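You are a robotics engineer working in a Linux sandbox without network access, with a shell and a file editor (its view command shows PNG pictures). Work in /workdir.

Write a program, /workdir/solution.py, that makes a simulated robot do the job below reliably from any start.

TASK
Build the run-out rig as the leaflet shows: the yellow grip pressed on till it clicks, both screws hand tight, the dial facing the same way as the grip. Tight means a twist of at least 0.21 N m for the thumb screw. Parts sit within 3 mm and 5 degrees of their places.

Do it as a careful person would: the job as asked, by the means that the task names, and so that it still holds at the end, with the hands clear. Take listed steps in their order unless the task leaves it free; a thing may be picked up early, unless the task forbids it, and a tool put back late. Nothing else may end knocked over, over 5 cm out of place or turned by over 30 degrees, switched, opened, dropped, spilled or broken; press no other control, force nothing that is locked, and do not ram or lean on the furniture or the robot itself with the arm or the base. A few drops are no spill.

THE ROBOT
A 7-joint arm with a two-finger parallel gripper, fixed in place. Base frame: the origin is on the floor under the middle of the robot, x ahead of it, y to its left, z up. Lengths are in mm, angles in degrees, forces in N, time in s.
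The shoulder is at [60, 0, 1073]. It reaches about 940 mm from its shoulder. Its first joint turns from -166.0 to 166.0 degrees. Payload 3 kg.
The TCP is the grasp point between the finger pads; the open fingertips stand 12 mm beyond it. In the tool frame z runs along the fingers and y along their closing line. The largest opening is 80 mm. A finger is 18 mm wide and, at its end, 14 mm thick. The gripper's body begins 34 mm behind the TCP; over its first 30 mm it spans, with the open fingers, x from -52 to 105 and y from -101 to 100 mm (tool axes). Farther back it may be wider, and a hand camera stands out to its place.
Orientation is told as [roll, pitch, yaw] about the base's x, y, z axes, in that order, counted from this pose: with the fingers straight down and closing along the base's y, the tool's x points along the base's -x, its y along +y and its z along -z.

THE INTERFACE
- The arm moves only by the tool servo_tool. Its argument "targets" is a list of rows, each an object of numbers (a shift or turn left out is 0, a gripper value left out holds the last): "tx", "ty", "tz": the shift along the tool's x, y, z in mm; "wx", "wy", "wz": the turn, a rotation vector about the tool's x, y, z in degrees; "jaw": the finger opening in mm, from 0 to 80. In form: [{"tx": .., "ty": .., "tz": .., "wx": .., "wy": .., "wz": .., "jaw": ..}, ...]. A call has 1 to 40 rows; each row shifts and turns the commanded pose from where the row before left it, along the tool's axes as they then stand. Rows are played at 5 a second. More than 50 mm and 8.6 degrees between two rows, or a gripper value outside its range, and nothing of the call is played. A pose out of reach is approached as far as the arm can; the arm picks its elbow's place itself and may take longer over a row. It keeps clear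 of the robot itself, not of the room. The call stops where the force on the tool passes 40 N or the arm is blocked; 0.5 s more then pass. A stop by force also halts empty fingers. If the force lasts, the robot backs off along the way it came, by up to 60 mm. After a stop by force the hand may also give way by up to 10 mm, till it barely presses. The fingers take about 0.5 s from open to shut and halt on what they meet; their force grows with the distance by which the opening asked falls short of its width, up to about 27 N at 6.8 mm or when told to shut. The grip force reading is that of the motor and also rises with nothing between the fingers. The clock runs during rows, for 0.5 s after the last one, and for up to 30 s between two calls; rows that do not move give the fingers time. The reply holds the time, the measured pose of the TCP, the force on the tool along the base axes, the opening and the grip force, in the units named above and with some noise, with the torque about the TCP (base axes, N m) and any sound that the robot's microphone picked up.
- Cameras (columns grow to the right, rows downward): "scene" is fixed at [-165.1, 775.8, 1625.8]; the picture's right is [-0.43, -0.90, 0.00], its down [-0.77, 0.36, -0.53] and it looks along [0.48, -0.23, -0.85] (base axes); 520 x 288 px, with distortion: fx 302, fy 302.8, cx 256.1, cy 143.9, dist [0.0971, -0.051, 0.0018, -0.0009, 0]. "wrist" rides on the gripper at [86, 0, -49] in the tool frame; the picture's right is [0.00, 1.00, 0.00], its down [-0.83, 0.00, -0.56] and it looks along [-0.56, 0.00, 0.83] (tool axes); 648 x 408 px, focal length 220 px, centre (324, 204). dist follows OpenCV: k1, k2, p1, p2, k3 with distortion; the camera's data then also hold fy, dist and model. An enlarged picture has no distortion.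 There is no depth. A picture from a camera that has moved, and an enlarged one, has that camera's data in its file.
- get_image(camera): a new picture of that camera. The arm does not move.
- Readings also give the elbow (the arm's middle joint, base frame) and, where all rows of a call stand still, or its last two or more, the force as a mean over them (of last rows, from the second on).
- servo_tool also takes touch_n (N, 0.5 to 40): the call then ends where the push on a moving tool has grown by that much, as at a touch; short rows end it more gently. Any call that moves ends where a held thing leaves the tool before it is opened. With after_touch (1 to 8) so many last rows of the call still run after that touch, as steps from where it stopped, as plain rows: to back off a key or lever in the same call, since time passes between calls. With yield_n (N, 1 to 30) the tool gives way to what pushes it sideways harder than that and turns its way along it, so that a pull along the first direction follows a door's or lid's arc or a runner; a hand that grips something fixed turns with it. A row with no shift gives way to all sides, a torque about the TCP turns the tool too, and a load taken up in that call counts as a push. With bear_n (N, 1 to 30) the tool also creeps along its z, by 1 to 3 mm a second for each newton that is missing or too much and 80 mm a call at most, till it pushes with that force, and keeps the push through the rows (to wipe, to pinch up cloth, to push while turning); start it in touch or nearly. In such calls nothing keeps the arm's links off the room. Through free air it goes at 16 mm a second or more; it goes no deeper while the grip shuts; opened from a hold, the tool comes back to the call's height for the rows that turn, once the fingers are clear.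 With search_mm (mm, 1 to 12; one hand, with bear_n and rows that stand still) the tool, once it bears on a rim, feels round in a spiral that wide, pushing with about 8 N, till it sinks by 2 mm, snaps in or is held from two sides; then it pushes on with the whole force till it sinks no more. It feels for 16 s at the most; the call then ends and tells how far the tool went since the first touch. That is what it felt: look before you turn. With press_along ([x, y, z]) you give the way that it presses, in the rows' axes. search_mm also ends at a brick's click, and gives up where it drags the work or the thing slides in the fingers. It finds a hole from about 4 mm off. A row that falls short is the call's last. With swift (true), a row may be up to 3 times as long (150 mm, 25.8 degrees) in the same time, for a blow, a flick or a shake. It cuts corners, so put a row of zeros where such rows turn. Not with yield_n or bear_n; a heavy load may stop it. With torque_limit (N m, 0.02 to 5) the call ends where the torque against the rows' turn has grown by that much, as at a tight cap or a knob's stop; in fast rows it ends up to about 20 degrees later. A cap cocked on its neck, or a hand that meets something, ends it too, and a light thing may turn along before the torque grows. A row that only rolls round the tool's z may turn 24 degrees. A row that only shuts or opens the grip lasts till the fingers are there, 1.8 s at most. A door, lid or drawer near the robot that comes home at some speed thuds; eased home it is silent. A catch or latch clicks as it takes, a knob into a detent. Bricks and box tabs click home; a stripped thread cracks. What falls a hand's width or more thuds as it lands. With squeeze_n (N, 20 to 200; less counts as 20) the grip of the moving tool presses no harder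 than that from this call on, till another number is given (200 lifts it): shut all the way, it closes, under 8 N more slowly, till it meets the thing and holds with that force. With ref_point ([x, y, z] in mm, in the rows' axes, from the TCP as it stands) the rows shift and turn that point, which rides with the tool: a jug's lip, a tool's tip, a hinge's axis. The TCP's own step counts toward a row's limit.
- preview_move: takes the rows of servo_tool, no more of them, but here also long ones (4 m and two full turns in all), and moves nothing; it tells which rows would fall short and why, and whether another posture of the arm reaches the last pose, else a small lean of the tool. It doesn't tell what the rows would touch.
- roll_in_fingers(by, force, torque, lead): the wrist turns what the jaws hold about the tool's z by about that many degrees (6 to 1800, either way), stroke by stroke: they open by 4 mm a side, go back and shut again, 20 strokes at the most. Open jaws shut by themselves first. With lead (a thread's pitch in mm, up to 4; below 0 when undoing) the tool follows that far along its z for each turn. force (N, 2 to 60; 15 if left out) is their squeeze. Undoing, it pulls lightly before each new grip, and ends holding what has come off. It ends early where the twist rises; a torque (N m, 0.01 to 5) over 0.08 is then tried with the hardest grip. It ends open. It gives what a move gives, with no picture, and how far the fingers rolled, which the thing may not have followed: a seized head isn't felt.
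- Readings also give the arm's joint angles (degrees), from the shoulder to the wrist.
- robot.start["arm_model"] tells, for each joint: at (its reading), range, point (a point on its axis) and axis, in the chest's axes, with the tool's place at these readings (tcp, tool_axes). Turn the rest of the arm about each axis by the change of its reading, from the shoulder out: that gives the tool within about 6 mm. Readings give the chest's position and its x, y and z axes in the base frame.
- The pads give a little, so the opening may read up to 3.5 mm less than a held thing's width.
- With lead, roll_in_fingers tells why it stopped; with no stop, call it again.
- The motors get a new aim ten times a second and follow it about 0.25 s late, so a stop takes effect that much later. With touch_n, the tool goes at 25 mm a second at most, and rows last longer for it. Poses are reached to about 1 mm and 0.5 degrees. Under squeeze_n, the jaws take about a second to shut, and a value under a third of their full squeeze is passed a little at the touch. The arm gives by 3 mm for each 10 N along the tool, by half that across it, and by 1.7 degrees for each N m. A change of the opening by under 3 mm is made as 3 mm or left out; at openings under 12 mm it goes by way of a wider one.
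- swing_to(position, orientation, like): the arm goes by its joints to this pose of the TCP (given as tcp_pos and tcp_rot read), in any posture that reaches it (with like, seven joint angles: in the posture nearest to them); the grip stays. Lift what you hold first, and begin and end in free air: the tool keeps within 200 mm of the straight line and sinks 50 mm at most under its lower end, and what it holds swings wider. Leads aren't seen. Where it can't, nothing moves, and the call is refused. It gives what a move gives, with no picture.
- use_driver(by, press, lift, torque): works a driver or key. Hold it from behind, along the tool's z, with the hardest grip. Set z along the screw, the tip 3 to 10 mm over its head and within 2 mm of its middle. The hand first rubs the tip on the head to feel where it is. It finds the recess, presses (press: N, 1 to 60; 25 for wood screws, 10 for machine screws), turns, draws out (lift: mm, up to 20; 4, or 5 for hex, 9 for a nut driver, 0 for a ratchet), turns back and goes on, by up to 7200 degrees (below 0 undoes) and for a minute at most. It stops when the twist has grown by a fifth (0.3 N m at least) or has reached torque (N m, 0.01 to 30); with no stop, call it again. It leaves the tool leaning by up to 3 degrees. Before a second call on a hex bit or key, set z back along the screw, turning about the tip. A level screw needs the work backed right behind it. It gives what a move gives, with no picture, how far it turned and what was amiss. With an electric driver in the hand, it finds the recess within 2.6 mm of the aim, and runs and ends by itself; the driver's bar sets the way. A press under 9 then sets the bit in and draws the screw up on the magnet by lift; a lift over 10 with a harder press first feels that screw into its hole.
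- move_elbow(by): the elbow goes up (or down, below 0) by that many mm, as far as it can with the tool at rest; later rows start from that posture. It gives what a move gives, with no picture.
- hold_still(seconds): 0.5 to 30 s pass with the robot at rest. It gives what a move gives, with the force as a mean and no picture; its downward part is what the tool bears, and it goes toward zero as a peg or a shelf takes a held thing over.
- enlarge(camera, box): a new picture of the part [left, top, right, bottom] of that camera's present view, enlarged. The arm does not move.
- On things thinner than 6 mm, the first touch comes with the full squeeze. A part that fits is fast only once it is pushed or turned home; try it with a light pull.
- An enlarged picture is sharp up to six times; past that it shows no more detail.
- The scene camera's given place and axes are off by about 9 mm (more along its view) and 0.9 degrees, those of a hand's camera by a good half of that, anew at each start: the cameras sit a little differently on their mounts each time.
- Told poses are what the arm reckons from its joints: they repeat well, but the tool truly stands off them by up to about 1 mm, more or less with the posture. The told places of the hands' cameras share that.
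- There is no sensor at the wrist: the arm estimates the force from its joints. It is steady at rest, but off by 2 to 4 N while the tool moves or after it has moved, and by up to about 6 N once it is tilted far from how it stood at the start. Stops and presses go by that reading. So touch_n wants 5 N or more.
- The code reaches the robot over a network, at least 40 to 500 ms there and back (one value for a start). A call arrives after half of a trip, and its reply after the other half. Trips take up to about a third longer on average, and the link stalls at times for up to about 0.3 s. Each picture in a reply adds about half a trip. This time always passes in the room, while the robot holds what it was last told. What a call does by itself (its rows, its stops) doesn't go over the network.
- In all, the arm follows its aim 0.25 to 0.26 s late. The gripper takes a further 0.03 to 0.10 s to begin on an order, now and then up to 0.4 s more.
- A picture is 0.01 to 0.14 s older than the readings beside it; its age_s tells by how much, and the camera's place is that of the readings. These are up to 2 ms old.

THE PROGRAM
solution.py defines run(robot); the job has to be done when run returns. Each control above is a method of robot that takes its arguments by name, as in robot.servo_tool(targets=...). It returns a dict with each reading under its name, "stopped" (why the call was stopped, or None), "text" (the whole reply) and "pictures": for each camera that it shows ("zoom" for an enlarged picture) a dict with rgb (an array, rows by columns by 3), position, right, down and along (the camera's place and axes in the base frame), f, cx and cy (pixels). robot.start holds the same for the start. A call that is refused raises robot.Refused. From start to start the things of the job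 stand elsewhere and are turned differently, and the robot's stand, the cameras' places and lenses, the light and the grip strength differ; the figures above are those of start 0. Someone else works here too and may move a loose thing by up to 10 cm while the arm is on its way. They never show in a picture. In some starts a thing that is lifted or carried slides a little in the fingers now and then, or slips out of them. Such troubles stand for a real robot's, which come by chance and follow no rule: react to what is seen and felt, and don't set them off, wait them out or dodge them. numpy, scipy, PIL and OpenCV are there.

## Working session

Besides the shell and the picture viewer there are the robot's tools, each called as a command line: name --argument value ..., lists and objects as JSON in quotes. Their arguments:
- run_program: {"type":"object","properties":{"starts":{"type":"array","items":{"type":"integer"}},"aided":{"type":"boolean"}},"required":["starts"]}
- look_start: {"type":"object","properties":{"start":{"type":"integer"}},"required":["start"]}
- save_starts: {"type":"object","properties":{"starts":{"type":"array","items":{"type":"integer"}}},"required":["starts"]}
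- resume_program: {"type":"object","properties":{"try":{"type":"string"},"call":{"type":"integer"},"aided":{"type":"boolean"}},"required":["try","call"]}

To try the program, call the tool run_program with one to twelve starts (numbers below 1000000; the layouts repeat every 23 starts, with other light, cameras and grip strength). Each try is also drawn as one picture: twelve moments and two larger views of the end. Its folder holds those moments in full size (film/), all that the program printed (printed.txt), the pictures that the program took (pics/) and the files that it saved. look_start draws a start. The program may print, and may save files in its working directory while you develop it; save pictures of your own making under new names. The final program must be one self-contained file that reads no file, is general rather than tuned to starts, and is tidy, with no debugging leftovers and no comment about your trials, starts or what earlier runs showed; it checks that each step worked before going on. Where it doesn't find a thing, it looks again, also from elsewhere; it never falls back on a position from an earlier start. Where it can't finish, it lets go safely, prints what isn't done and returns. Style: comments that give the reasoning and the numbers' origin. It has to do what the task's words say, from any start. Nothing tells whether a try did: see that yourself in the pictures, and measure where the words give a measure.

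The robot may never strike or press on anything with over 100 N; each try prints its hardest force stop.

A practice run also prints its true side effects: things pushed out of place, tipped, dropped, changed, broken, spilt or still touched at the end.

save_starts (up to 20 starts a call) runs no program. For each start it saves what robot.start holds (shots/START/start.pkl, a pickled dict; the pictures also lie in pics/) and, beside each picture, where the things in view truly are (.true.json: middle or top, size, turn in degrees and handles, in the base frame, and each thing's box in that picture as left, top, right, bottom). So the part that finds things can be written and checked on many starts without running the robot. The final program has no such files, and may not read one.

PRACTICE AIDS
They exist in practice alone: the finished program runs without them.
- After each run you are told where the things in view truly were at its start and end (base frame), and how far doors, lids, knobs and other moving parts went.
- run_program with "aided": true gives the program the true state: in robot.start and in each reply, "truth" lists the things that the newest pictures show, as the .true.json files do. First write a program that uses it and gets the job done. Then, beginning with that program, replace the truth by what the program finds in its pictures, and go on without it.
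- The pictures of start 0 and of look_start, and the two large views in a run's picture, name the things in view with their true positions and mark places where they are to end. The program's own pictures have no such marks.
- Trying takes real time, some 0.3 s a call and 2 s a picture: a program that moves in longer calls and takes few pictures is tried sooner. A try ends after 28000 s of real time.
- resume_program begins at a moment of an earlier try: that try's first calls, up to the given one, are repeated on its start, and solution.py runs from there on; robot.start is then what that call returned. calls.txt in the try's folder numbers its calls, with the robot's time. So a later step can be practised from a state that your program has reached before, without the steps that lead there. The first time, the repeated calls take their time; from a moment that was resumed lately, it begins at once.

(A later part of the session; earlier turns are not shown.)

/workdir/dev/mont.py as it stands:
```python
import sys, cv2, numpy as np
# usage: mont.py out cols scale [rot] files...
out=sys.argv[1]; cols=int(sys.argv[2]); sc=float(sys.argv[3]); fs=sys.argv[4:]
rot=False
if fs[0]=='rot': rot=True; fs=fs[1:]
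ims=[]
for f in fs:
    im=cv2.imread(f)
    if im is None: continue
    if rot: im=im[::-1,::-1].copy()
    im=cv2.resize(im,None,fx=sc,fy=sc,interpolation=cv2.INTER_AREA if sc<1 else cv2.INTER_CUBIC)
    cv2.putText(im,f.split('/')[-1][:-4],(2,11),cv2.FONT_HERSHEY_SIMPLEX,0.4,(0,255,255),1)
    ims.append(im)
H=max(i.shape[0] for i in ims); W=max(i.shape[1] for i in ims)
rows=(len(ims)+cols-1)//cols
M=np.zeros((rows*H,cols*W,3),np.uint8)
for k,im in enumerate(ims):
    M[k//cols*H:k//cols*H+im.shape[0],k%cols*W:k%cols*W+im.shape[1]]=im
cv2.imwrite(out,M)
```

```bash
cd /workdir; cat src/f_reach.py src/g_plan.py
```

```text
# ---------------------------------------------------------------- the arm's reach and room

TOOL_DOWN = frame(-X, Y, -Z)
CAMERA = shift(86, 0, -48.5) @ turn((-26.83, -26.81, 87.07), 1.0)     # in the tool frame, as drawn
FRAME = np.array([648.0, 408.0])                                      # its picture's size

# The hand in the tool frame, as far as it was seen in pictures of it.
HAND = Shape("hand").block((-22, 22), (-102, 102), (-60, -34)).block((-31, 31), (-102, 102), (-110, -58))
HAND.block((-53, -28), (-18, 18), (-83, -46)).rod(45, -170, -110).block((-30, 30), (-89, 89), (-152, -110))
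HAND.solid([(96, -49), (73, -62), (28, -88), (28, -102), (88, -86), (111, -70)], -14, 14, FACING_FRONT)
FINGER = Shape("finger").block((-9, 9), (0, 14.5), (-35, 12)).block((-11, 11), (12, 26), (-35, -20))
HAND_SKIN, FINGER_SKIN = HAND.skin(12), FINGER.skin(4)


def finger_poses(tool, width):
    return [tool @ turn(Z, a) @ shift(y=width / 2) for a in (0, 180)]


def finger_room(relief, poses, widths, within):
    rooms = []
    for side in (1, -1):
        finger = poses.copy()
        finger[:, :3, 3] += side * np.reshape(widths, (-1, 1)) / 2 * poses[:, :3, 1]
        rooms.append(relief.room(finger, FINGER_SKIN * (1, side, 1), within))
    return np.minimum(*rooms)


def dot(a, b):
    return (a * b).sum(-1, keepdims=True)


class Linkage:
    """The arm's geometry, taken from the robot's own model of it."""

    def __init__(self, start):
        model = start["arm_model"]
        point, axis = np.array(model["point"]), np.array(model["axis"])
        self.shoulder = point[1] + start["chest position"]
        self.limits = np.array(model["range"], float)
        self.upper = (point[3] - point[1]) @ axis[2]
        self.fore = (point[5] - point[3]) @ axis[4]
        self.crank = np.linalg.norm(point[3] - point[1] - self.upper * axis[2])     # the elbow's offset
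        self.tool = (model["tcp"] - point[5]) @ axis[6]
        self.side = np.linalg.norm(model["tcp"] - point[5] - self.tool * axis[6])   # the wrist's offset

    def forward(self, q):
        """Tool poses for rows of joint angles, and the middles of balls that cover the arm."""
        frames = [np.eye(3)]
        for k, axis in enumerate("zyzyzyz"):
            frames.append(frames[-1] @ Rotation.from_euler(axis, q[:, k:k + 1], degrees=True).as_matrix())
        upper, fore, hand = frames[3], frames[4], frames[6]
        elbow = self.shoulder + upper @ (self.crank, 0, self.upper)
        wrist = elbow + fore @ (-self.crank, 0, self.fore)
        poses = np.tile(np.eye(4), (len(q), 1, 1))
        poses[:, :3, :3], poses[:, :3, 3] = frames[7], wrist + hand @ (-self.side, 0, self.tool)
        balls = [wrist + hand @ p for p in [(0, 0, 0), (0, 65, 0), (0, -65, 0), (-self.side, 0, 0)]]
        balls += [wrist + s * (elbow - wrist) + side * hand[..., 1] for s in (0.3, 0.6, 1) for side in (-40, 40)]
        return poses, np.stack(balls, 1)

    def inverse(self, poses):
        """The easiest elbow-up posture for each tool pose, and its strain (inf: out of reach).

        With the last joint's angle given, the others follow in closed form; it is tried in steps.
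        """
        q7 = np.arange(self.limits[6, 0] + 8, self.limits[6, 1] - 7, 6.0)[:, None]
        x, y, z, tcp = np.moveaxis(poses[:, None, :3], -1, 0)
        c, s = np.cos(np.radians(q7)), np.sin(np.radians(q7))
        axis6 = x * s + y * c
        span = tcp - self.tool * z + self.side * (x * c - y * s) - self.shoulder
        far, way = np.linalg.norm(span, axis=-1, keepdims=True), unit(span)
        a, b = np.hypot(self.upper, self.crank), np.hypot(self.fore, self.crank)
        bend = np.arccos(np.clip((far ** 2 - a * a - b * b) / (2 * a * b), -1, 1))
        q4 = bend + np.arctan2(self.crank, self.upper) + np.arctan2(self.crank, self.fore)
        dip = np.arcsin(a * np.sin(bend) / far) + np.arctan2(self.crank, self.fore)
        across = axis6 - dot(axis6, way) * way
        sway = -dot(axis6, way) / np.tan(dip) / (np.linalg.norm(across, axis=-1, keepdims=True) + 1e-9)
        lower = unit(np.cross(way, across))
        sag = sway * unit(across) - np.sign(lower[..., 2:]) * np.sqrt(np.clip(1 - sway ** 2, 0, 1)) * lower
        axis5, axis4 = way * np.cos(dip) + sag * np.sin(dip), np.cross(way, sag)
        axis3 = axis5 * np.cos(q4) - np.cross(axis4, axis5) * np.sin(q4)
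        lean = np.where(dot(axis3, np.cross(axis4, Z)) < 0, -1, 1)
        ahead = unit(lean * axis3 * (1, 1, 0))

        def turned(first, second, axis):
            return np.arctan2(dot(np.cross(first, second), axis), dot(first, second))

        q = np.degrees(np.concatenate([np.arctan2(ahead[..., 1:2], ahead[..., :1]),
                                       lean * np.arccos(np.clip(axis3[..., 2:], -1, 1)),
                                       turned(np.cross(Z, ahead), axis4, axis3), q4, turned(axis4, axis6, axis5),
                                       turned(axis5, z, axis6), np.radians(q7) + 0 * q4], -1))
        room = np.minimum(q - self.limits[:, 0], self.limits[:, 1] - q)
        bend = np.degrees(bend[..., 0])
        # Strain grows with a swung-out elbow, a twisted wrist, a joint near its end and an arm
        # near its full stretch.
        strain = (5 * axis4[..., 2] ** 2 + (q[..., 2] / 120) ** 2 + (q[..., 4] / 130) ** 2
                  + 2 * np.square(np.clip(1 - room / 25, 0, 1)).sum(-1) + 3 * np.clip(1 - bend / 40, 0, 1) ** 2)
        strain[(np.abs(sway[..., 0]) > 1) | (room.min(-1) < 6) | (bend < 11) | (np.abs(axis4[..., 2]) > 0.7)] = np.inf
        best = np.arange(len(poses)), strain.argmin(1)
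        return q[best], strain[best]

    def arm_room(self, relief, q):
        balls = self.forward(q)[1]
        return (balls[..., 2] - np.maximum(relief.under(balls, 45) + 65, relief.under(balls, 70) + 40)).min(1)

    def cost(self, relief, poses, widths):
        """What it costs to come straight down to each pose with the fingers open round widths.

        Gives the costs (inf: impossible) and the widest gap beside each finger that keeps room.
        """
        costs, gaps = np.full(len(poses), np.inf), np.zeros(len(poses))
        todo = np.flatnonzero((poses[:, 2, 2] < -0.3) & (np.abs(poses[:, 2, 1]) < 0.3))
        todo = todo[carry_all(poses[todo], np.vstack([HAND.corners, FINGER.corners]))[..., 2].min(1) > TABLE]
        todo = todo[finger_room(relief, poses[todo], widths[todo] + 5, 1) > 0.8]
        todo = todo[relief.room(poses[todo], HAND_SKIN, 6) > 4]
        poses, widths = poses[todo], widths[todo]
        q, strain = self.inverse(poses)
        arm_room = self.arm_room(relief, q) if len(q) else strain
        strain = np.where(arm_room < 10, np.inf, strain + self.inverse(shift(z=70) @ poses)[1])
        tight = 1.0 * (relief.room(poses, HAND_SKIN, 14) < 9) + 1.0 * (arm_room < 40)
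        gap, pinch = np.full(len(todo), 2.5), np.full(len(todo), 2.5)
        for side, within, price in ((3.5, 2, 1.2), (5, 3, 0.4), (9, 4, 0)):
            clear = finger_room(relief, poses, widths + 2 * side, within) > 0.8
            gap[clear], pinch[clear] = side, price
        # Upright fingers that close on a level line grip and press most truly.
        posture = 2.5 * (1 + poses[:, 2, 2]) + 8 * np.abs(poses[:, 2, 1])
        costs[todo], gaps[todo] = 0.5 * strain + tight + pinch + posture, gap
        return costs, gaps


# ---------------------------------------------------------------- choosing grasps

class Transfer:
    """One carry: the part's pose at both ends, the tool's pose in the part, the finger openings."""

    def __init__(self, start, goal, grasp, width, gaps, final, cost):
        self.start, self.goal, self.grasp, self.width = start, goal, grasp, width
        self.openings = [min(80.0, width + 2 * gap) for gap in gaps]
        self.final, self.cost = final, cost


class Planner:
    """Finds the next carry of a part, by way of a free spot on the table if one grasp can't do."""

    REGRASP = 3.0       # what setting a part down and taking it anew costs, on the scale of Linkage.cost

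    def __init__(self, linkage, scene):
        self.linkage, self.scene = linkage, scene

    def options(self, thing, poses, run_up=None):
        """For each grasp: the least cost over these equivalent poses, that pose, and the finger gap."""
        grasps, widths, _ = thing.kind.grasps
        relief = Relief([*self.scene.known(thing), Thing(thing.kind, poses[0])])
        tools = (poses[:, None] @ grasps).reshape(-1, 4, 4)
        costs, gaps = self.linkage.cost(relief, tools, np.tile(widths, len(poses)))
        if run_up is not None:
            ok = np.isfinite(costs)
            costs[ok] = np.maximum(costs[ok], self.linkage.cost(relief, shift(*run_up) @ tools[ok],
                                                                np.tile(widths, len(poses))[ok])[0])
        best = costs.reshape(len(poses), -1).argmin(0)
        pick = best * len(grasps) + np.arange(len(grasps))
        return costs[pick], poses[best], gaps[pick]

    def free_spot(self, thing):
        """A place on the table that is easy to reach and far from everything else."""
        relief = Relief(self.scene.known(thing))
        free = cv2.distanceTransform((relief.height < TABLE + 1).astype(np.uint8), cv2.DIST_L2, 5)
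        low, high = self.scene.outline.min(0), self.scene.outline.max(0)
        spots = np.mgrid[low[0]:high[0]:10, low[1]:high[1]:10, TABLE:TABLE + 1].reshape(3, -1).T
        room = np.minimum(np.minimum(free[relief.cells(spots)], self.scene.inset(spots) + 10), 140)
        far = np.linalg.norm((spots - self.linkage.shoulder)[:, :2], axis=1)
        away = np.linalg.norm(spots - self.scene.all(BASE)[0].middle, axis=1)
        return spots[(room - 0.3 * np.clip(np.abs(far - 570) - 70, 0, None) - 0.06 * away).argmax()]

    def stages(self, thing):
        """The ways to lay the part on a free spot, each as its equivalent poses."""
        kind, spot = thing.kind, self.free_spot(thing)
        places = [shift(*spot) @ turn(Z, heading(spot - self.linkage.shoulder))]
        if kind in (GRIP, BUSH):    # these are so low that the hand can turn them only on a raised place
            places += [self.scene.all(block)[0].pose @ shift(x, 0, height)
                       for block, x, height in ((BLACK_BLOCK, -42, 42), (BLACK_BLOCK, 28, 42), (WHITE_BLOCK, -49, 30))]
        for place, rest in itertools.product(places, kind.rests):
            upright = abs(rest[2, 2]) > 0.99
            for yaw in [0] if upright and not kind.period else range(0, kind.period if upright else 360, 90):
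                yield kind.twins(place @ turn(Z, yaw) @ rest, 45 if upright else 180)

    def transfer(self, thing, goals, run_up=None):
        """The first carry of the cheapest way to one of the goals (None: to any free spot)."""
        grasps, widths, penalties = thing.kind.grasps

        def link(a, b):
            return (a[0] + b[0] + penalties).min()

        start = self.options(thing, thing.kind.twins(thing.pose))
        if goals is None:
            ends = [self.options(thing, poses) for poses in self.stages(thing)]
            togo, goal = [0.0] * len(ends), None
        else:
            goal = self.options(thing, goals, run_up)
            goal[0][penalties >= SPARE] = np.inf
            if thing.kind in (SCREW, DIAL):     # the camera has to see their long tips from the side
                goal[0][unit((grasps @ CAMERA)[:, :3, 3])[:, 2] > np.cos(np.radians(25))] = np.inf
            ends, togo = [goal], [0.0]
            if link(start, goal) > start[0].min() + goal[0].min() + self.REGRASP + 1:
                stages = [self.options(thing, poses) for poses in self.stages(thing)]
                once = [self.REGRASP + link(stage, goal) for stage in stages]
                twice = [self.REGRASP + min(link(a, b) + c for b, c in zip(stages, once)) for a in stages]
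                ends, togo = ends + stages, togo + list(np.minimum(once, twice))
        totals = [link(start, end) + rest for end, rest in zip(ends, togo)]
        if not np.isfinite(min(totals)):
            return None
        end = ends[np.argmin(totals)]
        k = (start[0] + end[0] + penalties).argmin()
        return Transfer(start[1][k], end[1][k], grasps[k], widths[k], (start[2][k], end[2][k]), end is goal,
                        min(totals))
```

```bash
cd /workdir; cat src/h_arm.py src/i_find.py src/j_job.py; cat dev/log.py dev/h1.py dev/build.py
```

```text
# ---------------------------------------------------------------- moving and looking

class Setback(Exception):
    """A step went wrong in a way that a fresh look and another attempt may mend."""


class Arm:
    """The robot's controls in terms of poses."""

    def __init__(self, robot):
        self.robot, self.linkage = robot, Linkage(robot.start)
        self.mount_fix = np.eye(4)
        self.load = None        # (kind, its pose in the tool frame) while a part is held
        self.aim = None
        self.read(robot.start)

    def read(self, reply, aim=None):
        """Takes in a reply. Rows count from the commanded pose, so that is kept while the arm follows it."""
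        self.reply, self.width = reply, reply["width"]
        self.joints, self.force = np.array(reply["joint angles"], float), np.array(reply["force"], float)
        self.pose = shift(*reply["tcp_pos"])
        self.pose[:3, :3] = Rotation.from_euler("xyz", reply["tcp_rot"], degrees=True).as_matrix() @ TOOL_DOWN[:3, :3]
        self.aim = self.pose
        if aim is not None and not reply["stopped"]:
            lag = to_six(inv(aim) @ self.pose)
            if np.linalg.norm(lag[:3]) < 5 and np.linalg.norm(lag[3:]) < 2:
                self.aim = aim
        return reply["stopped"]

    def move(self, *poses, step=45.0, jaw=None, rest=0, **options):
        """Goes straight from pose to pose at step mm a row; gives the reason if it was stopped."""
        path = [self.aim]
        for pose in poses:
            first, d = path[-1], to_six(inv(path[-1]) @ pose)
            n = int(max(np.linalg.norm(d[:3]) / step, np.linalg.norm(d[3:]) / min(8, 1 + step / 3))) + 1
            path += [between(first, pose, (k + 1) / n) for k in range(n)]
        path += [path[-1]] * rest
        rows = [dict(zip(("tx", "ty", "tz", "wx", "wy", "wz"), to_six(inv(a) @ b).tolist()))
                for a, b in zip(path, path[1:])]
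        if jaw is not None:
            rows[0]["jaw"] = float(np.clip(jaw, 0, 80))
        for k in range(0, len(rows), 40):
            stopped = self.read(self.robot.servo_tool(targets=rows[k:k + 40], **options), path[min(k + 40, len(rows))])
            if stopped:
                return stopped
        return None

    def jaws(self, width):
        return self.read(self.robot.servo_tool(targets=[{"jaw": float(np.clip(width, 0, 80))}]), self.aim)

    def polar(self, T, q7):
        """A pose as reach, bearing, height, lean (two numbers) and spin, unwound as the last joint is."""
        out = T[:3, 3] - self.linkage.shoulder
        local = turn(Z, -heading(out)) @ T
        lean = swing_onto(-Z, local[:3, 2])
        spin = heading((inv(lean @ TOOL_DOWN) @ local)[:3, 0])
        return np.r_[np.hypot(*out[:2]), heading(out), T[2, 3], rotvec(lean)[:2], q7 + (spin - q7 + 180) % 360 - 180]

    def unpolar(self, p):
        return (shift(*self.linkage.shoulder[:2]) @ turn(Z, p[1]) @ shift(p[0], 0, p[2]) @ turn((p[3], p[4], 0), 1.0)
                @ TOOL_DOWN @ turn(Z, p[5]))

    def route(self, goal, q7, relief):
        """A way to the goal: straight up, round the shoulder high enough over everything, straight down."""
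        first, last = self.polar(self.aim, self.joints[6]), self.polar(goal, q7)
        span = np.abs(last - first) * (1, np.radians(max(first[0], last[0])), 1, 5.5, 5.5, 5.5)
        s = np.linspace(0, 1, int(np.linalg.norm(span) / 40) + 3)[:, None]
        skin = [HAND_SKIN, *(carry(T, FINGER_SKIN) for T in finger_poses(np.eye(4), self.width))]
        skin = np.vstack(skin + ([carry(self.load[1], self.load[0].skin(6))] if self.load else []))
        routes = []
        for inward in (0, 70, 140, 220, 300):
            track = first + s * (last - first)
            track[:, 0] -= np.minimum(inward * np.sin(np.pi * s[:, 0]) ** 0.7, np.maximum(track[:, 0] - 330, 0))
            poses = np.array([self.unpolar(p) for p in track])
            # The rows cut corners and a load may hang askew, hence 25 mm all round.
            need = np.maximum(25 - relief.room(poses, skin, 25), 0)
            need = np.maximum(need, 30 - self.linkage.arm_room(relief, self.linkage.inverse(poses)[0]))
            need = np.max([need, np.r_[need[1:], 0], np.r_[0, need[:-1]]], 0)
            need[[0, -1]] = np.minimum(need[[0, -1]], 150)
            poses[:, 2, 3] += np.minimum(np.maximum.accumulate(need), np.maximum.accumulate(need[::-1])[::-1])
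            beyond = np.isinf(self.linkage.inverse(poses)[1]).sum()
            routes.append((300 * beyond + need.max() + 0.5 * inward, poses))
            if not beyond and need.max() < 60:
                break
        return min(routes, key=lambda r: r[0])[1]

    def travel(self, goal, relief):
        """Goes through free air to a pose, in the posture that was planned for it."""
        (q,), _ = self.linkage.inverse(goal[None])
        for attempt in range(2):
            stopped = self.move(*self.route(goal, q[6], relief), goal)
            if stopped and (self.load or attempt):
                raise Setback(f"stopped on the way ({stopped})")
            off = to_six(inv(goal) @ self.pose)
            if np.linalg.norm(off[:3]) < 5 and np.linalg.norm(off[3:]) < 2:
                return
            if not stopped:
                break
        angles = Rotation.from_matrix((goal @ TOOL_DOWN)[:3, :3]).as_euler("xyz", degrees=True)
        try:
            self.read(self.robot.swing_to(position=goal[:3, 3].tolist(), orientation=angles.tolist(), like=q.tolist()),
                      goal)
        except self.robot.Refused as refusal:
            raise Setback(f"out of reach ({refusal})")

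    def picture(self, box):
        """An enlarged picture of a part of the wrist camera's view."""
        picture = self.robot.enlarge(camera="wrist", box=[int(round(b)) for b in box])["pictures"]["zoom"]
        view = View(picture, self.mount_fix, [(FINGER, T) for T in finger_poses(self.pose, self.width)])
        view.told[:3, 3] = self.pose[:3, 3] + view.told[:3, :3] @ -inv(CAMERA)[:3, 3]
        view.pose, view.tool = view.told @ self.mount_fix, self.pose
        return view

    def close_up(self, points, margin=12.0):
        """The most enlarged picture that holds these points, with a margin in mm."""
        p = carry(inv(self.pose @ CAMERA @ self.mount_fix), points)
        depth = np.maximum(p[:, 2:], 30)
        low, high = (((p[:, :2] + side * margin) / depth * 220 + FRAME / 2) for side in (-1, 1))
        low, high = np.clip(low.min(0), 0, FRAME), np.clip(high.max(0), 0, FRAME)
        half = FRAME / 2 * np.clip(((high - low) / FRAME).max(), 1 / 5, 1)
        middle = np.clip((low + high) / 2, half, FRAME - half)
        return self.picture([*(middle - half), *(middle + half)])


# ---------------------------------------------------------------- keeping track of the things

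class Lookout:
    """Finds the things with the wrist camera and keeps the scene up to date."""

    def __init__(self, arm, scene):
        self.arm, self.scene = arm, scene
        self.views = []

    def relief(self, *left_out):
        return Relief(self.scene.known(*left_out))

    def sweep(self, bearings, pitch, reach):
        """Pictures of the table from 430 mm above it, where the hand passes over all that stands on it."""
        camera = self.arm.robot.start["pictures"]["scene"]
        work = camera["position"] + camera["along"] * (TABLE - camera["position"][2]) / camera["along"][2]
        shoulder, views = self.arm.linkage.shoulder, []
        for bearing in heading(work - shoulder) + np.array(bearings):
            eye = shift(*shoulder[:2]) @ turn(Z, bearing) @ shift(reach, 0, TABLE + 430)
            self.arm.travel(eye @ turn(Y, pitch) @ TOOL_DOWN @ shift(*-CAMERA[:3, 3]), self.relief())
            views.append(self.arm.picture([110, 0, 538, 270]))      # the part that the fingers leave free
        return views

    def survey(self, wide=False):
        """Pictures of the work area, which is where the fixed camera looks."""
        if wide:
            return self.sweep((70, 25, -25, -70), 18, 340) + self.sweep((-70, -35, -10, 10, 35, 70), 4, 640)
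        return self.sweep((38, 0, -38), 16, 380) + self.sweep((-42, -21, 0, 21, 42), 8, 610)

    def vantage(self, points, distance, earlier=(), left_out=()):
        """Goes to a pose from which the points are seen well, and otherwise than in earlier views."""
        middle, relief = points.mean(0), self.relief()
        poses = np.array([shift(*middle) @ turn(Z, yaw) @ turn(Y, pitch) @ TOOL_DOWN @ CAMERA @ shift(z=-far) @ inv(CAMERA)
                          for yaw in range(0, 360, 15) for pitch in (-20, 0, 20) for far in distance * np.array([1, 1.3, 1.7, 2.3])])
        eyes = (poses @ CAMERA)[:, :3, 3]
        q, strain = self.arm.linkage.inverse(poses)
        room = np.min([relief.room(poses, HAND_SKIN, 25), self.arm.linkage.arm_room(relief, q),
                       finger_room(relief, poses, self.arm.width, 25)], 0)
        rays = eyes[:, None, None] + np.linspace(0, 0.8, 30)[:, None, None] * (points[::1 + len(points) // 12] - eyes[:, None, None])
        hidden = (rays[..., 2] < self.relief(*left_out).under(rays)).any(1).mean(1)
        cost = (np.where(room > 20, 0.5 * strain, np.inf) + 6 * hidden + 2 * np.linalg.norm(eyes - middle, axis=1) / distance
                + np.abs(q[:, 6] - self.arm.joints[6]) / 150 + 6 * (1 + poses[:, 2, 2]))
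        for view in earlier:
            cost += 6 * np.clip(unit(eyes - middle) @ unit(view.eye - middle) - 0.7, 0, 1) / 0.3
        if np.isinf(cost.min()):
            raise Setback("no place to look from")
        self.arm.travel(poses[cost.argmin()], relief)

    def calibrate(self):
        """Finds how the wrist camera sits on its mount, from pictures of the base plate from all round."""
        base, views, fits = self.scene.all(BASE)[0], [], []
        for attempt in range(8):
            self.vantage(carry(base.pose, BASE.bulk), 210, views, [base])
            view = self.arm.close_up(carry(base.pose, BASE.corners), 25)
            found = self.scene.search(base, [view])
            if found:
                result = fit(BASE, found[0][1].pose, [view], [5, 5, 8, 0.6, 0.6, 2], 4)
                views, fits = ([*views, view], [*fits, result]) if result.support > 0.6 else (views, fits)
            if len(views) == 5:
                break
        if len(views) < 3:
            raise Setback("the base plate is not seen clearly")
        for _ in range(2):
            self.arm.mount_fix, base.pose, _ = solve_mount(views, fits, BASE)
            for view in views + self.views:
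                view.pose = view.told @ self.arm.mount_fix
            fits = [fit(BASE, base.pose, [view], [3, 3, 3, 0.6, 0.6, 1], 1.5) for view in views]

    def place(self, thing, views):
        """Searches the views for the thing and notes its pose if it is there."""
        scene, block = self.scene, self.scene.all(WHITE_BLOCK)[0]
        thing.pose, found = None, []
        if thing.kind is BAR and block.pose is not None:
            found = [(merit + 0.2, f) for merit, f in scene.rate(thing, [block.pose @ shift(BAR_HOLE, 0, 4)], views)]
        for thorough in (False, True):
            if not found or found[0][0] < 1.1:
                found = sorted(found + scene.search(thing, views, thorough), key=lambda f: -f[0])
        if found and found[0][0] > 0.95 and found[0][1].support > 0.45:
            thing.pose = found[0][1].pose
        return thing.pose is not None

    def take_stock(self):
        self.views = self.survey()
        self.scene.learn_table(self.views)
        for thing in self.scene.things[:4]:
            self.place(thing, self.views)
        self.calibrate()
        base = self.scene.all(BASE)[0]
        self.scene.learn_table(self.views)
        for thing in self.scene.things:
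            if thing is not base:
                self.place(thing, self.views)


# ---------------------------------------------------------------- the job

BAR_AXIS = PLATE + 18 + 6 * np.sqrt(2)      # a 12 mm bar in a square notch
BAR_BUTT = STOP_Y - 8
PILLAR_FOOT = PLATE - 6

# The leaflet's steps: part, its pose on the base, and how far it goes in after the first touch.
STEPS = [(VEE, shift(0, VEE_Y[0], PLATE), 9), (VEE, shift(0, VEE_Y[1], PLATE), 9),
         (STOP, shift(0, STOP_Y, PLATE), 9),
         (BAR, shift(0, BAR_BUTT - 1.2, BAR_AXIS) @ FACING_FRONT, 18),
         (GRIP, shift(0, BAR_BUTT - 134, BAR_AXIS) @ FACING_FRONT, 14),
         (PILLAR, shift(POST_X, POST_Y, PILLAR_FOOT), 6), (PILLAR, shift(-POST_X, POST_Y, PILLAR_FOOT), 6),
         (BRIDGE, shift(0, POST_Y, PILLAR_FOOT + 53), 6),
         (SCREW, shift(POST_X, POST_Y, PILLAR_FOOT), 65), (SCREW, shift(-POST_X, POST_Y, PILLAR_FOOT), 65),
         (BUSH, shift(0, POST_Y, PILLAR_FOOT + 54), 11),
         (DIAL, shift(0, POST_Y, PILLAR_FOOT + 40), 37)]


class Job:
    def __init__(self, robot):
        self.arm, self.scene = Arm(robot), Scene()
        self.look, self.planner = Lookout(self.arm, self.scene), Planner(self.arm.linkage, self.scene)
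        self.base = self.scene.all(BASE)[0]

    def pick(self, thing, plan_for):
        """Takes the thing up with the grasp that plan_for chooses; gives that plan."""
        arm, kind = self.arm, thing.kind
        for _ in range(5):
            plan = plan_for()
            if plan is None:
                raise Setback(f"no grasp reaches the {kind.name}")
            hover, relief = shift(z=70) @ plan.start @ plan.grasp, self.look.relief()
            arm.jaws(80 if finger_room(relief, hover[None], 80, 8)[0] > 10 else plan.openings[0])
            arm.travel(hover, relief)
            view = arm.close_up(carry(thing.pose, kind.corners), 25)
            result = fit(kind, plan.start, [view], [3, 3, 0.5, 0.3, 0.3, 5], 3, self.scene.blockers(thing))
            show(view, [(kind, result.pose)], f'pick {result.support:.2f}'); say('pick', kind.name, 'cost', plan.cost, 'tilt', angle(hover[:3,2],-Z), 'final', plan.final, 'open', plan.openings, 'support', result.support, to_six(inv(plan.start) @ result.pose))
            if result.support > 0.5:
                thing.pose = plan.start = result.pose
                break
        tool = plan.start @ plan.grasp
        arm.jaws(plan.openings[0])
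        if arm.move(tool, step=10, touch_n=10):
            raise Setback(f"a finger met something on the way to the {kind.name}")
        arm.jaws(0)
        say('gripped', arm.width, arm.reply['grasp_force'], to_six(inv(tool) @ arm.pose))
        if abs(arm.width - plan.width + 1) > 3.5:
            raise Setback(f"the {kind.name} is not between the fingers")
        held = inv(arm.pose) @ plan.start
        held[1, 3] -= carry(held, kind.holds[0][0] * 0 + plan.grasp[:3, 3])[1]       # the fingers centre it
        arm.load, thing.pose = (kind, held), None
        arm.move(shift(z=45) @ arm.aim, step=8)
        return plan

    def measure_load(self):
        """Measures how the part sits in the fingers."""
        arm, (kind, held) = self.arm, self.arm.load
        view = arm.close_up(carry(arm.pose @ held, kind.corners), 6)
        result = fit(kind, arm.pose @ held, [view], [2, 0.4, 2, 1, 4, 1], 2.5, axes=arm.pose, pivot=arm.pose[:3, 3])
        show(view, [(kind, result.pose)], f'held {result.support:.2f}'); say('held', kind.name, result.support, to_six(inv(arm.pose) @ result.pose @ inv(held)), np.sqrt(np.diag(np.linalg.inv(result.information))).round(2).tolist())
        arm.load = kind, inv(arm.pose) @ result.pose

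    def measure_base(self):
        arm, base = self.arm, self.base
        view = arm.close_up(carry(base.pose, BASE.corners))
        blockers = self.scene.blockers(base) + ([(arm.load[0], arm.pose @ arm.load[1])] if arm.load else [])
        result = fit(BASE, base.pose, [view], [1, 1, 0.4, 0.1, 0.1, 0.5], 2, blockers)
        show(view, [(BASE, result.pose)], f'base {result.support:.2f}'); say('base', result.support, result.count, to_six(inv(base.pose) @ result.pose))
        return result.pose

    def tool_for(self, goal):
        """The tool pose that puts the held part at the goal, with the least turn."""
        kind, held = self.arm.load
        now = self.arm.pose @ held
        if kind.period:
            return goal @ inv(held)
        aligned = swing_onto(now[:3, 2], goal[:3, 2]) @ now
        aligned[:3, 3] = goal[:3, 3]
        return aligned @ inv(held)

    def set_in(self, thing, plan, depth):
        arm, kind = self.arm, thing.kind
        way = self.base.pose[:3, 1] if kind is GRIP and plan.final else -Z
        seat = inv(self.base.pose) @ plan.goal
        arm.travel(shift(*(-(depth + 15) * way + 15 * Z)) @ plan.goal @ inv(arm.load[1]), self.look.relief())
        self.measure_load()
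        goal = self.measure_base() @ seat if plan.final else plan.goal
        tool = self.tool_for(goal)
        arm.move(shift(*(-(depth + 4) * way)) @ tool, step=8, touch_n=10)
        say('before', to_six(inv(shift(*(-(depth + 4) * way)) @ tool) @ arm.pose))
        arm.move(shift(*(1.5 * way)) @ tool, step=2, touch_n=10)
        say('gap', (tool - arm.pose)[:3, 3] @ way, to_six(inv(tool) @ arm.pose))
        thing.pose = goal

    def let_go(self, plan):
        arm = self.arm
        arm.jaws(plan.openings[1])
        arm.load = None
        arm.move(shift(z=70) @ arm.aim, step=12)

    def check(self, thing):
        arm, kind = self.arm, thing.kind
        arm.jaws(80)
        view = arm.close_up(carry(thing.pose, kind.corners), 15)
        result = fit(kind, thing.pose, [view], [2, 2, 2, 3, 3, 3], 2.5, self.scene.blockers(thing))
        show(view, [(kind, result.pose)], f'check {result.support:.2f}'); say('check', result.support, to_six(inv(thing.pose) @ result.pose))

    def step(self, kind, seat, depth):
        thing = next(t for t in self.scene.all(kind) if t.seat is None)
        goals = kind.twins(self.base.pose @ seat)
        run_up = -20 * self.base.pose[:3, 1] if kind is GRIP else None
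        while thing.seat is None:
            plan = self.pick(thing, lambda: self.planner.transfer(thing, goals, run_up))
            self.set_in(thing, plan, depth if plan.final else 0)
            self.let_go(plan)
            self.check(thing)
            if plan.final:
                thing.seat = seat
import pickle,base64,time
np.set_printoptions(precision=1,suppress=True,linewidth=200)
LOG=open('log.txt','w'); CALLS=[0]
def say(*a): print(f'[{CALLS[0]}]',*a,file=LOG,flush=True)
class Spy:
    def __init__(s,r): s.r=r; s.start=r.start; s.Refused=r.Refused
    def __getattr__(s,n):
        def f(**k):
            CALLS[0]+=1; rep=getattr(s.r,n)(**k)
            if 'tcp_pos' in rep:
                extra=[l for l in rep['text'].split('\n') if not l.split(':')[0] in ('clock','tcp_pos','tcp_rot','force','torque','width','grasp_force','joint angles','elbow','chest position','chest axes') and not l.startswith('joints allow')]
                say('   ',n,len(k.get('targets',[])),{a:(round(b,2) if isinstance(b,float) else b) for a,b in k.items() if a not in('targets','like','position','orientation')},'t',rep['clock'],'p',rep['tcp_pos'],'F',rep['force'],'w',rep['width'],'|'.join(extra)[:300])
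            return rep
        return f
_read=Arm.read
def read(s,reply,aim=None):
    r=_read(s,reply,aim)
    if aim is not None:
        lag=to_six(inv(aim)@s.pose)
        if np.abs(lag[:3]).max()>1.5 or np.abs(lag[3:]).max()>0.7: say('      lag',lag,'q',s.joints.round())
    return r
Arm.read=read
def save(name,arm,scene):
    pickle.dump(dict(fix=arm.mount_fix,tones=scene.tones,outline=scene.outline,things=[(t.pose,t.seat) for t in scene.things],call=CALLS[0]),open(name+'.pkl','wb')); say('SAVED',name)
def restore(arm,scene):
    d=pickle.loads(base64.b64decode(STATE)); arm.mount_fix=d['fix']; scene.tones=d['tones']; scene.outline=d['outline']; CALLS[0]=d['call']
    for t,(p,s) in zip(scene.things,d['things']): t.pose,t.seat=p,s
NPIC=[0]
def show(view,items,tag=''):
    im=cv2.resize(view.rgb[:,:,::-1],None,fx=1.5,fy=1.5,interpolation=cv2.INTER_CUBIC)
    for shape,T in items:
        for u,v in (view.edges(shape,T)[1]+.5)*1.5-.5: cv2.circle(im,(int(round(u*16)),int(round(v*16))),14,(255,0,255),-1,cv2.LINE_AA,4)
    cv2.putText(im,f'{CALLS[0]} {tag}',(4,20),0,.7,(0,255,255),2); cv2.imwrite(f'o{CALLS[0]:03d}.jpg',im)
def run(robot):
    job=Job(Spy(robot)); restore(job.arm,job.scene); arm=job.arm
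    kind,seat,depth=STEPS[4]; thing=job.scene.all(GRIP)[0]; B=job.base.pose; way=B[:3,1]
    plan=job.pick(thing,lambda: job.planner.transfer(thing,kind.twins(B@seat),-20*way))
    arm.travel(shift(*(-(depth + 15) * way + 15 * Z)) @ plan.goal @ inv(arm.load[1]), job.look.relief())
    job.measure_load(); goal=job.measure_base()@seat; tool=job.tool_for(goal)
    arm.move(shift(*(-24*way))@tool,step=8,touch_n=10); say('e',(arm.pose-tool)[:3,3]@B[:3,:3])
    off=np.zeros(3)
    for d in (21,19,18,17):
        e=(arm.pose-tool)[:3,3]; e-=way*(e@way); off-=0.6*e
        arm.move(shift(*(-d*way+off))@tool,step=3); say('e',d,(arm.pose-tool)[:3,3]@B[:3,:3])
    save('pre',arm,job.scene)
    for d in (14,12,10,8,6,4,2,0,-2,-4,-6):
        st=arm.move(shift(*(-d*way+off))@tool,step=1,rest=2); say('e',d,(arm.pose-tool)[:3,3]@B[:3,:3],'F',arm.force@B[:3,:3])
        if st or -arm.force@way>32: break
    thing.pose=goal; job.measure_load(); job.measure_base(); job.let_go(plan); job.check(thing); thing.seat=seat
    save('step4',arm,job.scene)
    for k in (5,6,7):
        job.step(*STEPS[k]); save(f'step{k}',job.arm,job.scene)
# usage: build.py [harness.py] [state.pkl] : concatenates src (+ a practice harness, + a saved state) into solution.py
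import glob,sys,base64
s=''.join(open(f).read() for f in sorted(glob.glob('/workdir/src/[a-z]_*.py')))
if len(sys.argv)>1:
    st=base64.b64encode(open(sys.argv[2],'rb').read()).decode() if len(sys.argv)>2 else ''
    s+=f'\n\nSTATE="{st}"\n'+open('/workdir/dev/log.py').read()+open(sys.argv[1]).read()
compile(s,'solution.py','exec'); open('/workdir/solution.py','w').write(s)
```

```bash
cd /workdir; ls; ls runs; ls runs/* | head -80; cat dev/tools.py; ls /tmp/*.png /tmp/*.jpg 2>/dev/null | head -80
```

```text
dev
pics
runs
shots
solution.py
src
start0
002_start1
003_start0
004_start3
005_start3
007_start14
008_start3
008_start9
009_start3
010_start0
010_start1
010_start2
010_start26
010_start32
010_start4
010_start5
010_start6
010_start7
010_start8
011_start10
011_start11
011_start12
011_start13
011_start14
011_start15
011_start16
011_start17
012_start5
013_start5
014_start5
runs/002_start1:
pics

runs/003_start0:
calls.txt
film
film.png
pics
printed.txt
solution.py

runs/004_start3:
calls.txt
film
film.png
pics
printed.txt
solution.py

runs/005_start3:
calls.txt
film
film.png
pics
printed.txt
solution.py

runs/007_start14:
calls.txt
film
film.png
pics
printed.txt
solution.py

runs/008_start3:
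calls.txt
film
film.png
pics
printed.txt
solution.py
truth0.json

runs/008_start9:
calls.txt
film
film.png
pics
printed.txt
solution.py
truth0.json

runs/009_start3:
calls.txt
film
film.png
log.json
pics
printed.txt
solution.py
truth0.json

runs/010_start0:
calls.txt
film
film.png
log.json
pics
printed.txt
solution.py
truth0.json

runs/010_start1:
calls.txt
film
film.png
log.json
pics
printed.txt
import glob, json, os, sys, pickle
for _f in sorted(glob.glob('/workdir/src/[a-y]_*.py')): exec(compile(open(_f).read(), _f, 'exec'))
np.set_printoptions(precision=2, suppress=True, linewidth=170)
def load(f, fix=np.eye(4)):
    c={a:(np.array(b) if isinstance(b,list) else b) for a,b in json.load(open(f[:-3]+'json')).items()}
    c['rgb']=cv2.imread(f)[:,:,::-1]; v=View(c,fix); v.file=f; return v
def pics(run, kind='zoom'): return sorted(glob.glob(f'/workdir/runs/{run}/pics/*_{kind}.png'))
def overlay(view, items, k=2, crop=None):
    im=cv2.resize(view.rgb[:,:,::-1],None,fx=k,fy=k,interpolation=cv2.INTER_CUBIC)
    for shape,T in items:
        _,px,_=view.edges(shape,T)
        for u,v in (px+.5)*k-.5: cv2.circle(im,(int(round(u*16)),int(round(v*16))),14,(255,0,255),-1,cv2.LINE_AA,4)
    return im
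def sheet(ims, cols, out='/workdir/pics/m.png'):
    H=max(i.shape[0] for i in ims); W=max(i.shape[1] for i in ims); rows=(len(ims)+cols-1)//cols
    M=np.zeros((rows*H,cols*W,3),np.uint8)
    for k,im in enumerate(ims): M[k//cols*H:k//cols*H+im.shape[0],k%cols*W:k%cols*W+im.shape[1]]=im
    cv2.imwrite(out,M)
def rectify(view, T, x0,x1,y0,y1, k=10, grid=5):
    xs=x0+(np.arange(int((x1-x0)*k))+.5)/k; ys=y1-(np.arange(int((y1-y0)*k))+.5)/k
    P=np.stack([*np.meshgrid(xs,ys),np.zeros((len(ys),len(xs)))],-1)
    im=cv2.remap(view.rgb[:,:,::-1].copy(),view.project(carry(T,P)).astype(np.float32),None,cv2.INTER_CUBIC)
    if grid:
        for x in np.arange(np.ceil(x0/grid)*grid,x1,grid):
            for y in np.arange(np.ceil(y0/grid)*grid,y1,grid):
                cv2.circle(im,(int((x-x0)*k),int((y1-y)*k)),2 if x==0 or y==0 else 1,(255,0,255),-1)
            if x%(2*grid)==0: cv2.putText(im,f'{x:.0f}',(int((x-x0)*k)-6,10),0,.35,(0,255,255),1)
        for y in np.arange(np.ceil(y0/grid)*grid,y1,grid):
            if y%(2*grid)==0: cv2.putText(im,f'{y:.0f}',(0,int((y1-y)*k)+4),0,.35,(0,255,255),1)
    return im
def truth(run): 
    d={}
    for t in json.load(open(f'/workdir/runs/{run}/truth0.json')): d[(t['name'],tuple(t['centre']))]=t
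    return list(d.values())
RUNS=[f'010_start{s}' for s in (0,1,2,26,4,5,6,7,8,32)]+[f'011_start{s}' for s in range(10,18)]
NAMES={'rig base':BASE,'vee block':VEE,'end stop':STOP,'test bar':BAR,'bridge pillar':PILLAR,'gauge bridge':BRIDGE,'brass bush':BUSH,'dial gauge':DIAL,'turning grip':GRIP,'thumb screw':SCREW,'dial block':BLACK_BLOCK,'pillar block':WHITE_BLOCK,'leaflet':LEAFLET}
def survey(run):
    log=json.load(open(f'/workdir/runs/{run}/log.json')); V=[load(f) for f in pics(run)]
    return [v for v,l in zip(V,log) if l[0]=='s'],[v for v,l in zip(V,log) if l[0]=='c']
def calibrated(run):
    S,C=survey(run); d=pickle.load(open(f'/tmp/scene_{run}.pkl','rb')); sc=Scene(); sc.tones,sc.outline,fix=d[-3:]
    for v in S+C: v.pose=v.told@fix
    return S,C,sc,d[:-3]
/tmp/dblock.png
/tmp/det_010_start0.png
/tmp/det_010_start1.png
/tmp/det_010_start2.png
/tmp/det_010_start26.png
/tmp/det_010_start32.png
/tmp/det_010_start4.png
/tmp/det_010_start5.png
/tmp/det_010_start6.png
/tmp/det_010_start7.png
/tmp/det_010_start8.png
/tmp/det_011_start10.png
/tmp/det_011_start11.png
/tmp/det_011_start12.png
/tmp/det_011_start13.png
/tmp/det_011_start14.png
/tmp/det_011_start15.png
/tmp/det_011_start16.png
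/tmp/det_011_start17.png
/tmp/h0.png
/tmp/h1.png
/tmp/h2.png
/tmp/h3.png
/tmp/pblock.png
```

```bash
cd /workdir; R=$(ls -d */014_start5 2>/dev/null); echo $R; sed -n 1,80p $R/log.txt | cut -c1-260
```

```text
runs/014_start5
[92]     servo_tool 1 {} t 171.8 p [500.5, 195.8, 857.8] F [1.6, 0.5, -1.5] w 80.0 mean force: [1.63, 0.51, -1.43]
[93]     servo_tool 22 {} t 176.9 p [670.5, 234.9, 827.6] F [-0.1, -0.3, -0.5] w 80.0 
[94] pick grip cost 3.0984034935868734 tilt 26.941277265289145 final True open [np.float64(48.0), np.float64(48.0)] support 0.7166885 [ 0.3  0.3  0.1 -0.  -0.   0. ]
[95]     servo_tool 1 {} t 178.0 p [671.5, 234.5, 827.5] F [0.4, 0.3, -0.6] w 48.0 mean force: [0.28, 0.06, -0.45]
[96]     servo_tool 7 {'touch_n': 10} t 181.4 p [671.5, 234.4, 757.5] F [1.0, 1.6, 1.8] w 48.0 
[97]     servo_tool 1 {} t 182.4 p [671.1, 234.4, 757.2] F [1.2, 1.4, 1.5] w 29.1 mean force: [1.23, 1.51, 1.61]
[97] gripped 29.1 35.7 [-0.1 -0.8 -0.5  0.1  0.2  0.3]
[98]     servo_tool 6 {} t 184.2 p [670.1, 234.6, 802.6] F [1.7, 1.6, -2.2] w 29.1 
[99]     servo_tool 19 {} t 188.7 p [504.9, 310.5, 804.6] F [1.0, -0.5, 0.3] w 29.1 
[100] held grip 0.6797546 [ 0.9 -0.1 -0.1 -0.1 -0.7  0.1] [0.74, 0.33, 0.48, 0.63, 0.46, 0.92]
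[101] base 0.84547496 389 [-0.8  0.3 -1.  -0.  -0.1 -0.2]
[102]     servo_tool 3 {'touch_n': 10} t 190.4 p [505.9, 305.3, 787.1] F [1.8, 1.2, 0.0] w 29.1 
[102] e [ -0.3 -24.2   0.1]
[103]     servo_tool 2 {} t 191.4 p [505.0, 302.7, 787.1] F [2.6, 1.2, 0.3] w 29.1 
[103] e 21 [  0.5 -21.6   0.1]
[104]     servo_tool 1 {} t 192.2 p [505.5, 300.4, 787.3] F [2.2, 1.0, -0.5] w 29.1 
[104] e 19 [ -0.1 -19.3   0.3]
[105]     servo_tool 1 {} t 193.0 p [505.1, 299.6, 787.2] F [2.7, 0.2, -0.8] w 29.1 
[105] e 18 [  0.3 -18.5   0.2]
[106]     servo_tool 1 {} t 193.8 p [505.9, 298.2, 787.2] F [2.8, 0.2, 0.0] w 29.1 
[106] e 17 [ -0.5 -17.1   0.2]
[106] SAVED pre
[107]     servo_tool 5 {} t 195.4 p [505.9, 295.4, 787.0] F [2.8, 1.9, -0.1] w 29.1 mean force: [2.7, 1.84, 0.09]
[107] e 14 [ -0.6 -14.3   0. ] F [-2.7 -2.  -0.1]
[108]     servo_tool 5 {} t 197.0 p [505.1, 293.4, 786.8] F [2.7, 1.7, -0.3] w 29.1 mean force: [2.8, 1.67, -0.19]
[108] e 12 [  0.1 -12.3  -0.2] F [-2.6 -1.8 -0.3]
[109]     servo_tool 4 {} t 198.4 p [505.2, 291.7, 787.2] F [1.3, 2.4, -0.1] w 29.1 mean force: [1.24, 2.3, -0.36]
[109] e 10 [ -0.1 -10.6   0.2] F [-1.2 -2.4 -0.1]
[110]     servo_tool 5 {} t 199.9 p [505.2, 289.4, 787.4] F [1.3, 1.7, 0.5] w 29.1 mean force: [1.29, 1.83, 0.68]
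[110] e 8 [-0.1 -8.3  0.4] F [-1.2 -1.7  0.5]
[111]     servo_tool 5 {} t 201.5 p [505.5, 288.1, 786.9] F [1.0, 1.9, 1.1] w 29.1 mean force: [0.96, 1.98, 1.08]
[111] e 6 [-0.5 -7.  -0.1] F [-0.9 -1.9  1.1]
[112]     servo_tool 4 {} t 202.9 p [505.5, 285.8, 787.3] F [-0.4, 2.4, 0.7] w 29.1 mean force: [-0.32, 2.5, 0.48]
[112] e 4 [-0.6 -4.7  0.3] F [ 0.5 -2.4  0.7]
[113]     servo_tool 5 {} t 204.5 p [504.9, 283.5, 787.1] F [2.0, 1.9, 1.6] w 29.1 mean force: [2.02, 2.24, 1.64]
[113] e 2 [-0.  -2.4  0.1] F [-1.9 -2.   1.6]
[114]     servo_tool 4 {} t 205.9 p [504.7, 282.0, 786.5] F [3.0, 3.2, 3.0] w 29.1 mean force: [2.67, 3.3, 2.79]
[114] e 0 [ 0.1 -0.9 -0.5] F [-2.9 -3.3  3. ]
[115]     servo_tool 5 {} t 207.5 p [505.1, 280.7, 786.7] F [1.8, 4.3, 0.9] w 29.1 mean force: [1.67, 4.39, 0.93]
[115]       lag [-0.5 -0.  -1.5 -0.2 -0.   0.2] q [ 57.  53. -13.  91. -28.  89. -29.]
[115] e -2 [-0.3  0.4 -0.3] F [-1.6 -4.4  0.9]
[116]     servo_tool 5 {} t 209.1 p [505.1, 279.2, 787.3] F [1.9, 6.6, -0.1] w 29.1 mean force: [1.9, 6.69, -0.14]
[116]       lag [-0.2 -0.1 -2.2 -0.1 -0.1  0.2] q [ 57.  52. -13.  92. -28.  89. -29.]
[116] e -4 [-0.4  1.9  0.3] F [-1.7 -6.7 -0.1]
[117]     servo_tool 5 {} t 210.7 p [504.8, 278.7, 787.4] F [1.9, 8.3, -0.1] w 29.1 mean force: [1.91, 8.38, -0.01]
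[117]       lag [-0.7  0.2 -3.6 -0.1 -0.1  0.2] q [ 57.  52. -13.  92. -28.  89. -29.]
[117] e -6 [-0.1  2.4  0.4] F [-1.6 -8.4 -0.1]
[118] held grip 0.702148 [ 0.2 -0.1 -0.1  0.  -0.  -0. ] [0.76, 0.32, 0.48, 0.63, 0.46, 0.92]
[119] base 0.88579386 339 [-0.9 -0.1 -0.8 -0.  -0.  -0.2]
[120]     servo_tool 1 {} t 212.9 p [504.9, 279.2, 787.3] F [1.3, 1.3, 0.8] w 48.1 mean force: [1.3, 1.53, 0.67]
[120]       lag [-1.1  0.1 -4.  -0.2 -0.   0.2] q [ 57.  52. -13.  92. -28.  89. -29.]
[121]     servo_tool 6 {} t 214.7 p [504.6, 275.2, 857.0] F [1.6, -0.4, -0.2] w 48.1 
[122]     servo_tool 1 {} t 215.6 p [504.7, 275.3, 857.1] F [1.8, -0.1, 0.0] w 80.0 mean force: [1.71, -0.11, -0.09]
[123] check 0.82964754 [-0.6  0.2  0.  -0.5  0.2  0. ]
[123] SAVED step4
[124]     servo_tool 1 {} t 217.3 p [504.7, 275.3, 857.1] F [1.8, -0.2, -0.3] w 80.0 mean force: [1.75, -0.13, -0.08]
[125]     servo_tool 15 {} t 220.9 p [488.7, 533.2, 850.6] F [1.7, -0.3, -0.9] w 80.0 
[126] pick pillar cost 0.015207450307945174 tilt 0.2470906510270868 final True open [np.float64(36.0), np.float64(36.0)] support 0.8352298 [-0.2 -1.6 -0.2 -0.  -0.  -0. ]
[127]     servo_tool 1 {} t 222.1 p [488.8, 532.9, 850.5] F [1.9, -0.2, -0.7] w 36.2 mean force: [1.78, -0.21, -0.79]
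[128]     servo_tool 8 {'touch_n': 10} t 225.5 p [489.9, 533.0, 780.3] F [1.2, 1.5, 0.5] w 36.2 
[129]     servo_tool 1 {} t 226.5 p [489.8, 532.9, 780.1] F [1.2, 1.4, 0.5] w 17.5 mean force: [1.1, 1.35, 0.43]
[129] gripped 17.5 35.6 [-0.2  0.1 -0.1  0.3 -0.  -0.1]
[130]     servo_tool 6 {} t 228.2 p [489.8, 532.3, 824.5] F [0.7, -0.3, -0.9] w 17.5 
[131]     servo_tool 19 {} t 232.7 p [445.0, 189.1, 830.8] F [0.0, -0.4, 0.3] w 17.5 
[132] held pillar 0.8313272 [-0.4 -0.5  0.1  0.6  0.3 -0. ] [0.77, 0.13, 0.46, 0.25, 0.73, 1.0]
[133] base 0.82903224 290 [ 0.5  0.9  0.1  0.   0.1 -0. ]
[134]     servo_tool 4 {'touch_n': 10} t 234.7 p [445.5, 189.1, 804.6] F [1.2, 0.6, 0.6] w 17.5 
[134] before [-0.8 -0.4  0.1 -0.1 -0.2 -0.1]
[135]     servo_tool 6 {'touch_n': 10} t 236.9 p [445.6, 190.1, 793.9] F [1.5, 0.4, -0.1] w 17.5 stopped in row 6: the force on the tool changed by as much as was asked; the commanded pose now lies on the row's line, as far along as the tool got
[135] gap -0.7584164149170647 [-0.4  0.5  0.8 -0.1 -0.2 -0.1]
[136]     servo_tool 1 {} t 237.9 p [445.6, 190.1, 793.8] F [1.6, 0.6, -0.1] w 35.5 mean force: [1.52, 0.4, -0.11]
[137]     servo_tool 6 {} t 239.7 p [445.2, 189.1, 864.1] F [0.9, 0.0, -0.3] w 35.5 
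[138]     servo_tool 1 {} t 240.7 p [445.4, 189.0, 864.1] F [0.9, -1.1, -0.4] w 80.0 mean force: [0.98, -0.84, -0.38]
[139] check 0.8427531 [ 0.7  0.2 -0.8  0.  -0.4 -0. ]
[139] SAVED step5
[140]     servo_tool 1 {} t 242.3 p [445.4, 189.1, 864.1] F [0.9, -1.1, -0.4] w 80.0 mean force: [0.96, -1.05, -0.4]
[141]     servo_tool 19 {} t 246.8 p [592.1, 468.0, 850.8] F [0.3, -0.7, -0.5] w 80.0 
[141]       lag [ 1.5 -0.6 -0.1 -0.1  0.3  0. ] q [ 40.  43.   2.  87.  -2.  50. -39.]
[142] pick pillar cost 0.005852227065350742 tilt 0.2136252652041171 final True open [np.float64(36.0), np.float64(36.0)] support 0.8557242 [-0.9 -1.5 -0.3 -0.  -0.1  0. ]
[143]     servo_tool 1 {} t 248.1 p [592.6, 468.4, 850.3] F [1.0, -0.7, 1.9] w 35.6 mean force: [0.88, -0.56, 1.01]
```

```bash
cd /workdir; ls -la pics | head -80; ls runs/003_start0/pics | head -40; cat runs/014_start5/printed.txt | cut -c1-300 | head -60
```

```text
total 3408
drwxr-xr-x 2 agent agent    4096 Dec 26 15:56 .
drwxr-xr-x 9 agent agent    4096 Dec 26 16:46 ..
-rw-r--r-- 1 agent agent 2496375 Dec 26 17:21 m.png
-rw-r--r-- 1 agent agent  981296 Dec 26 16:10 m2.png
000_scene.json
000_scene.png
000_wrist.json
000_wrist.png
001_zoom.json
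001_zoom.png
002_zoom.json
002_zoom.png
003_zoom.json
003_zoom.png
004_zoom.json
004_zoom.png
005_zoom.json
005_zoom.png
006_zoom.json
006_zoom.png
```

```bash
cd /workdir; python3 dev/mont.py pics/m.png 3 0.7 runs/003_start0/pics/00[1-6]_zoom.png; ls runs/002_start1/pics
```

```text
000_scene.json
000_scene.png
000_wrist.json
000_wrist.png
```

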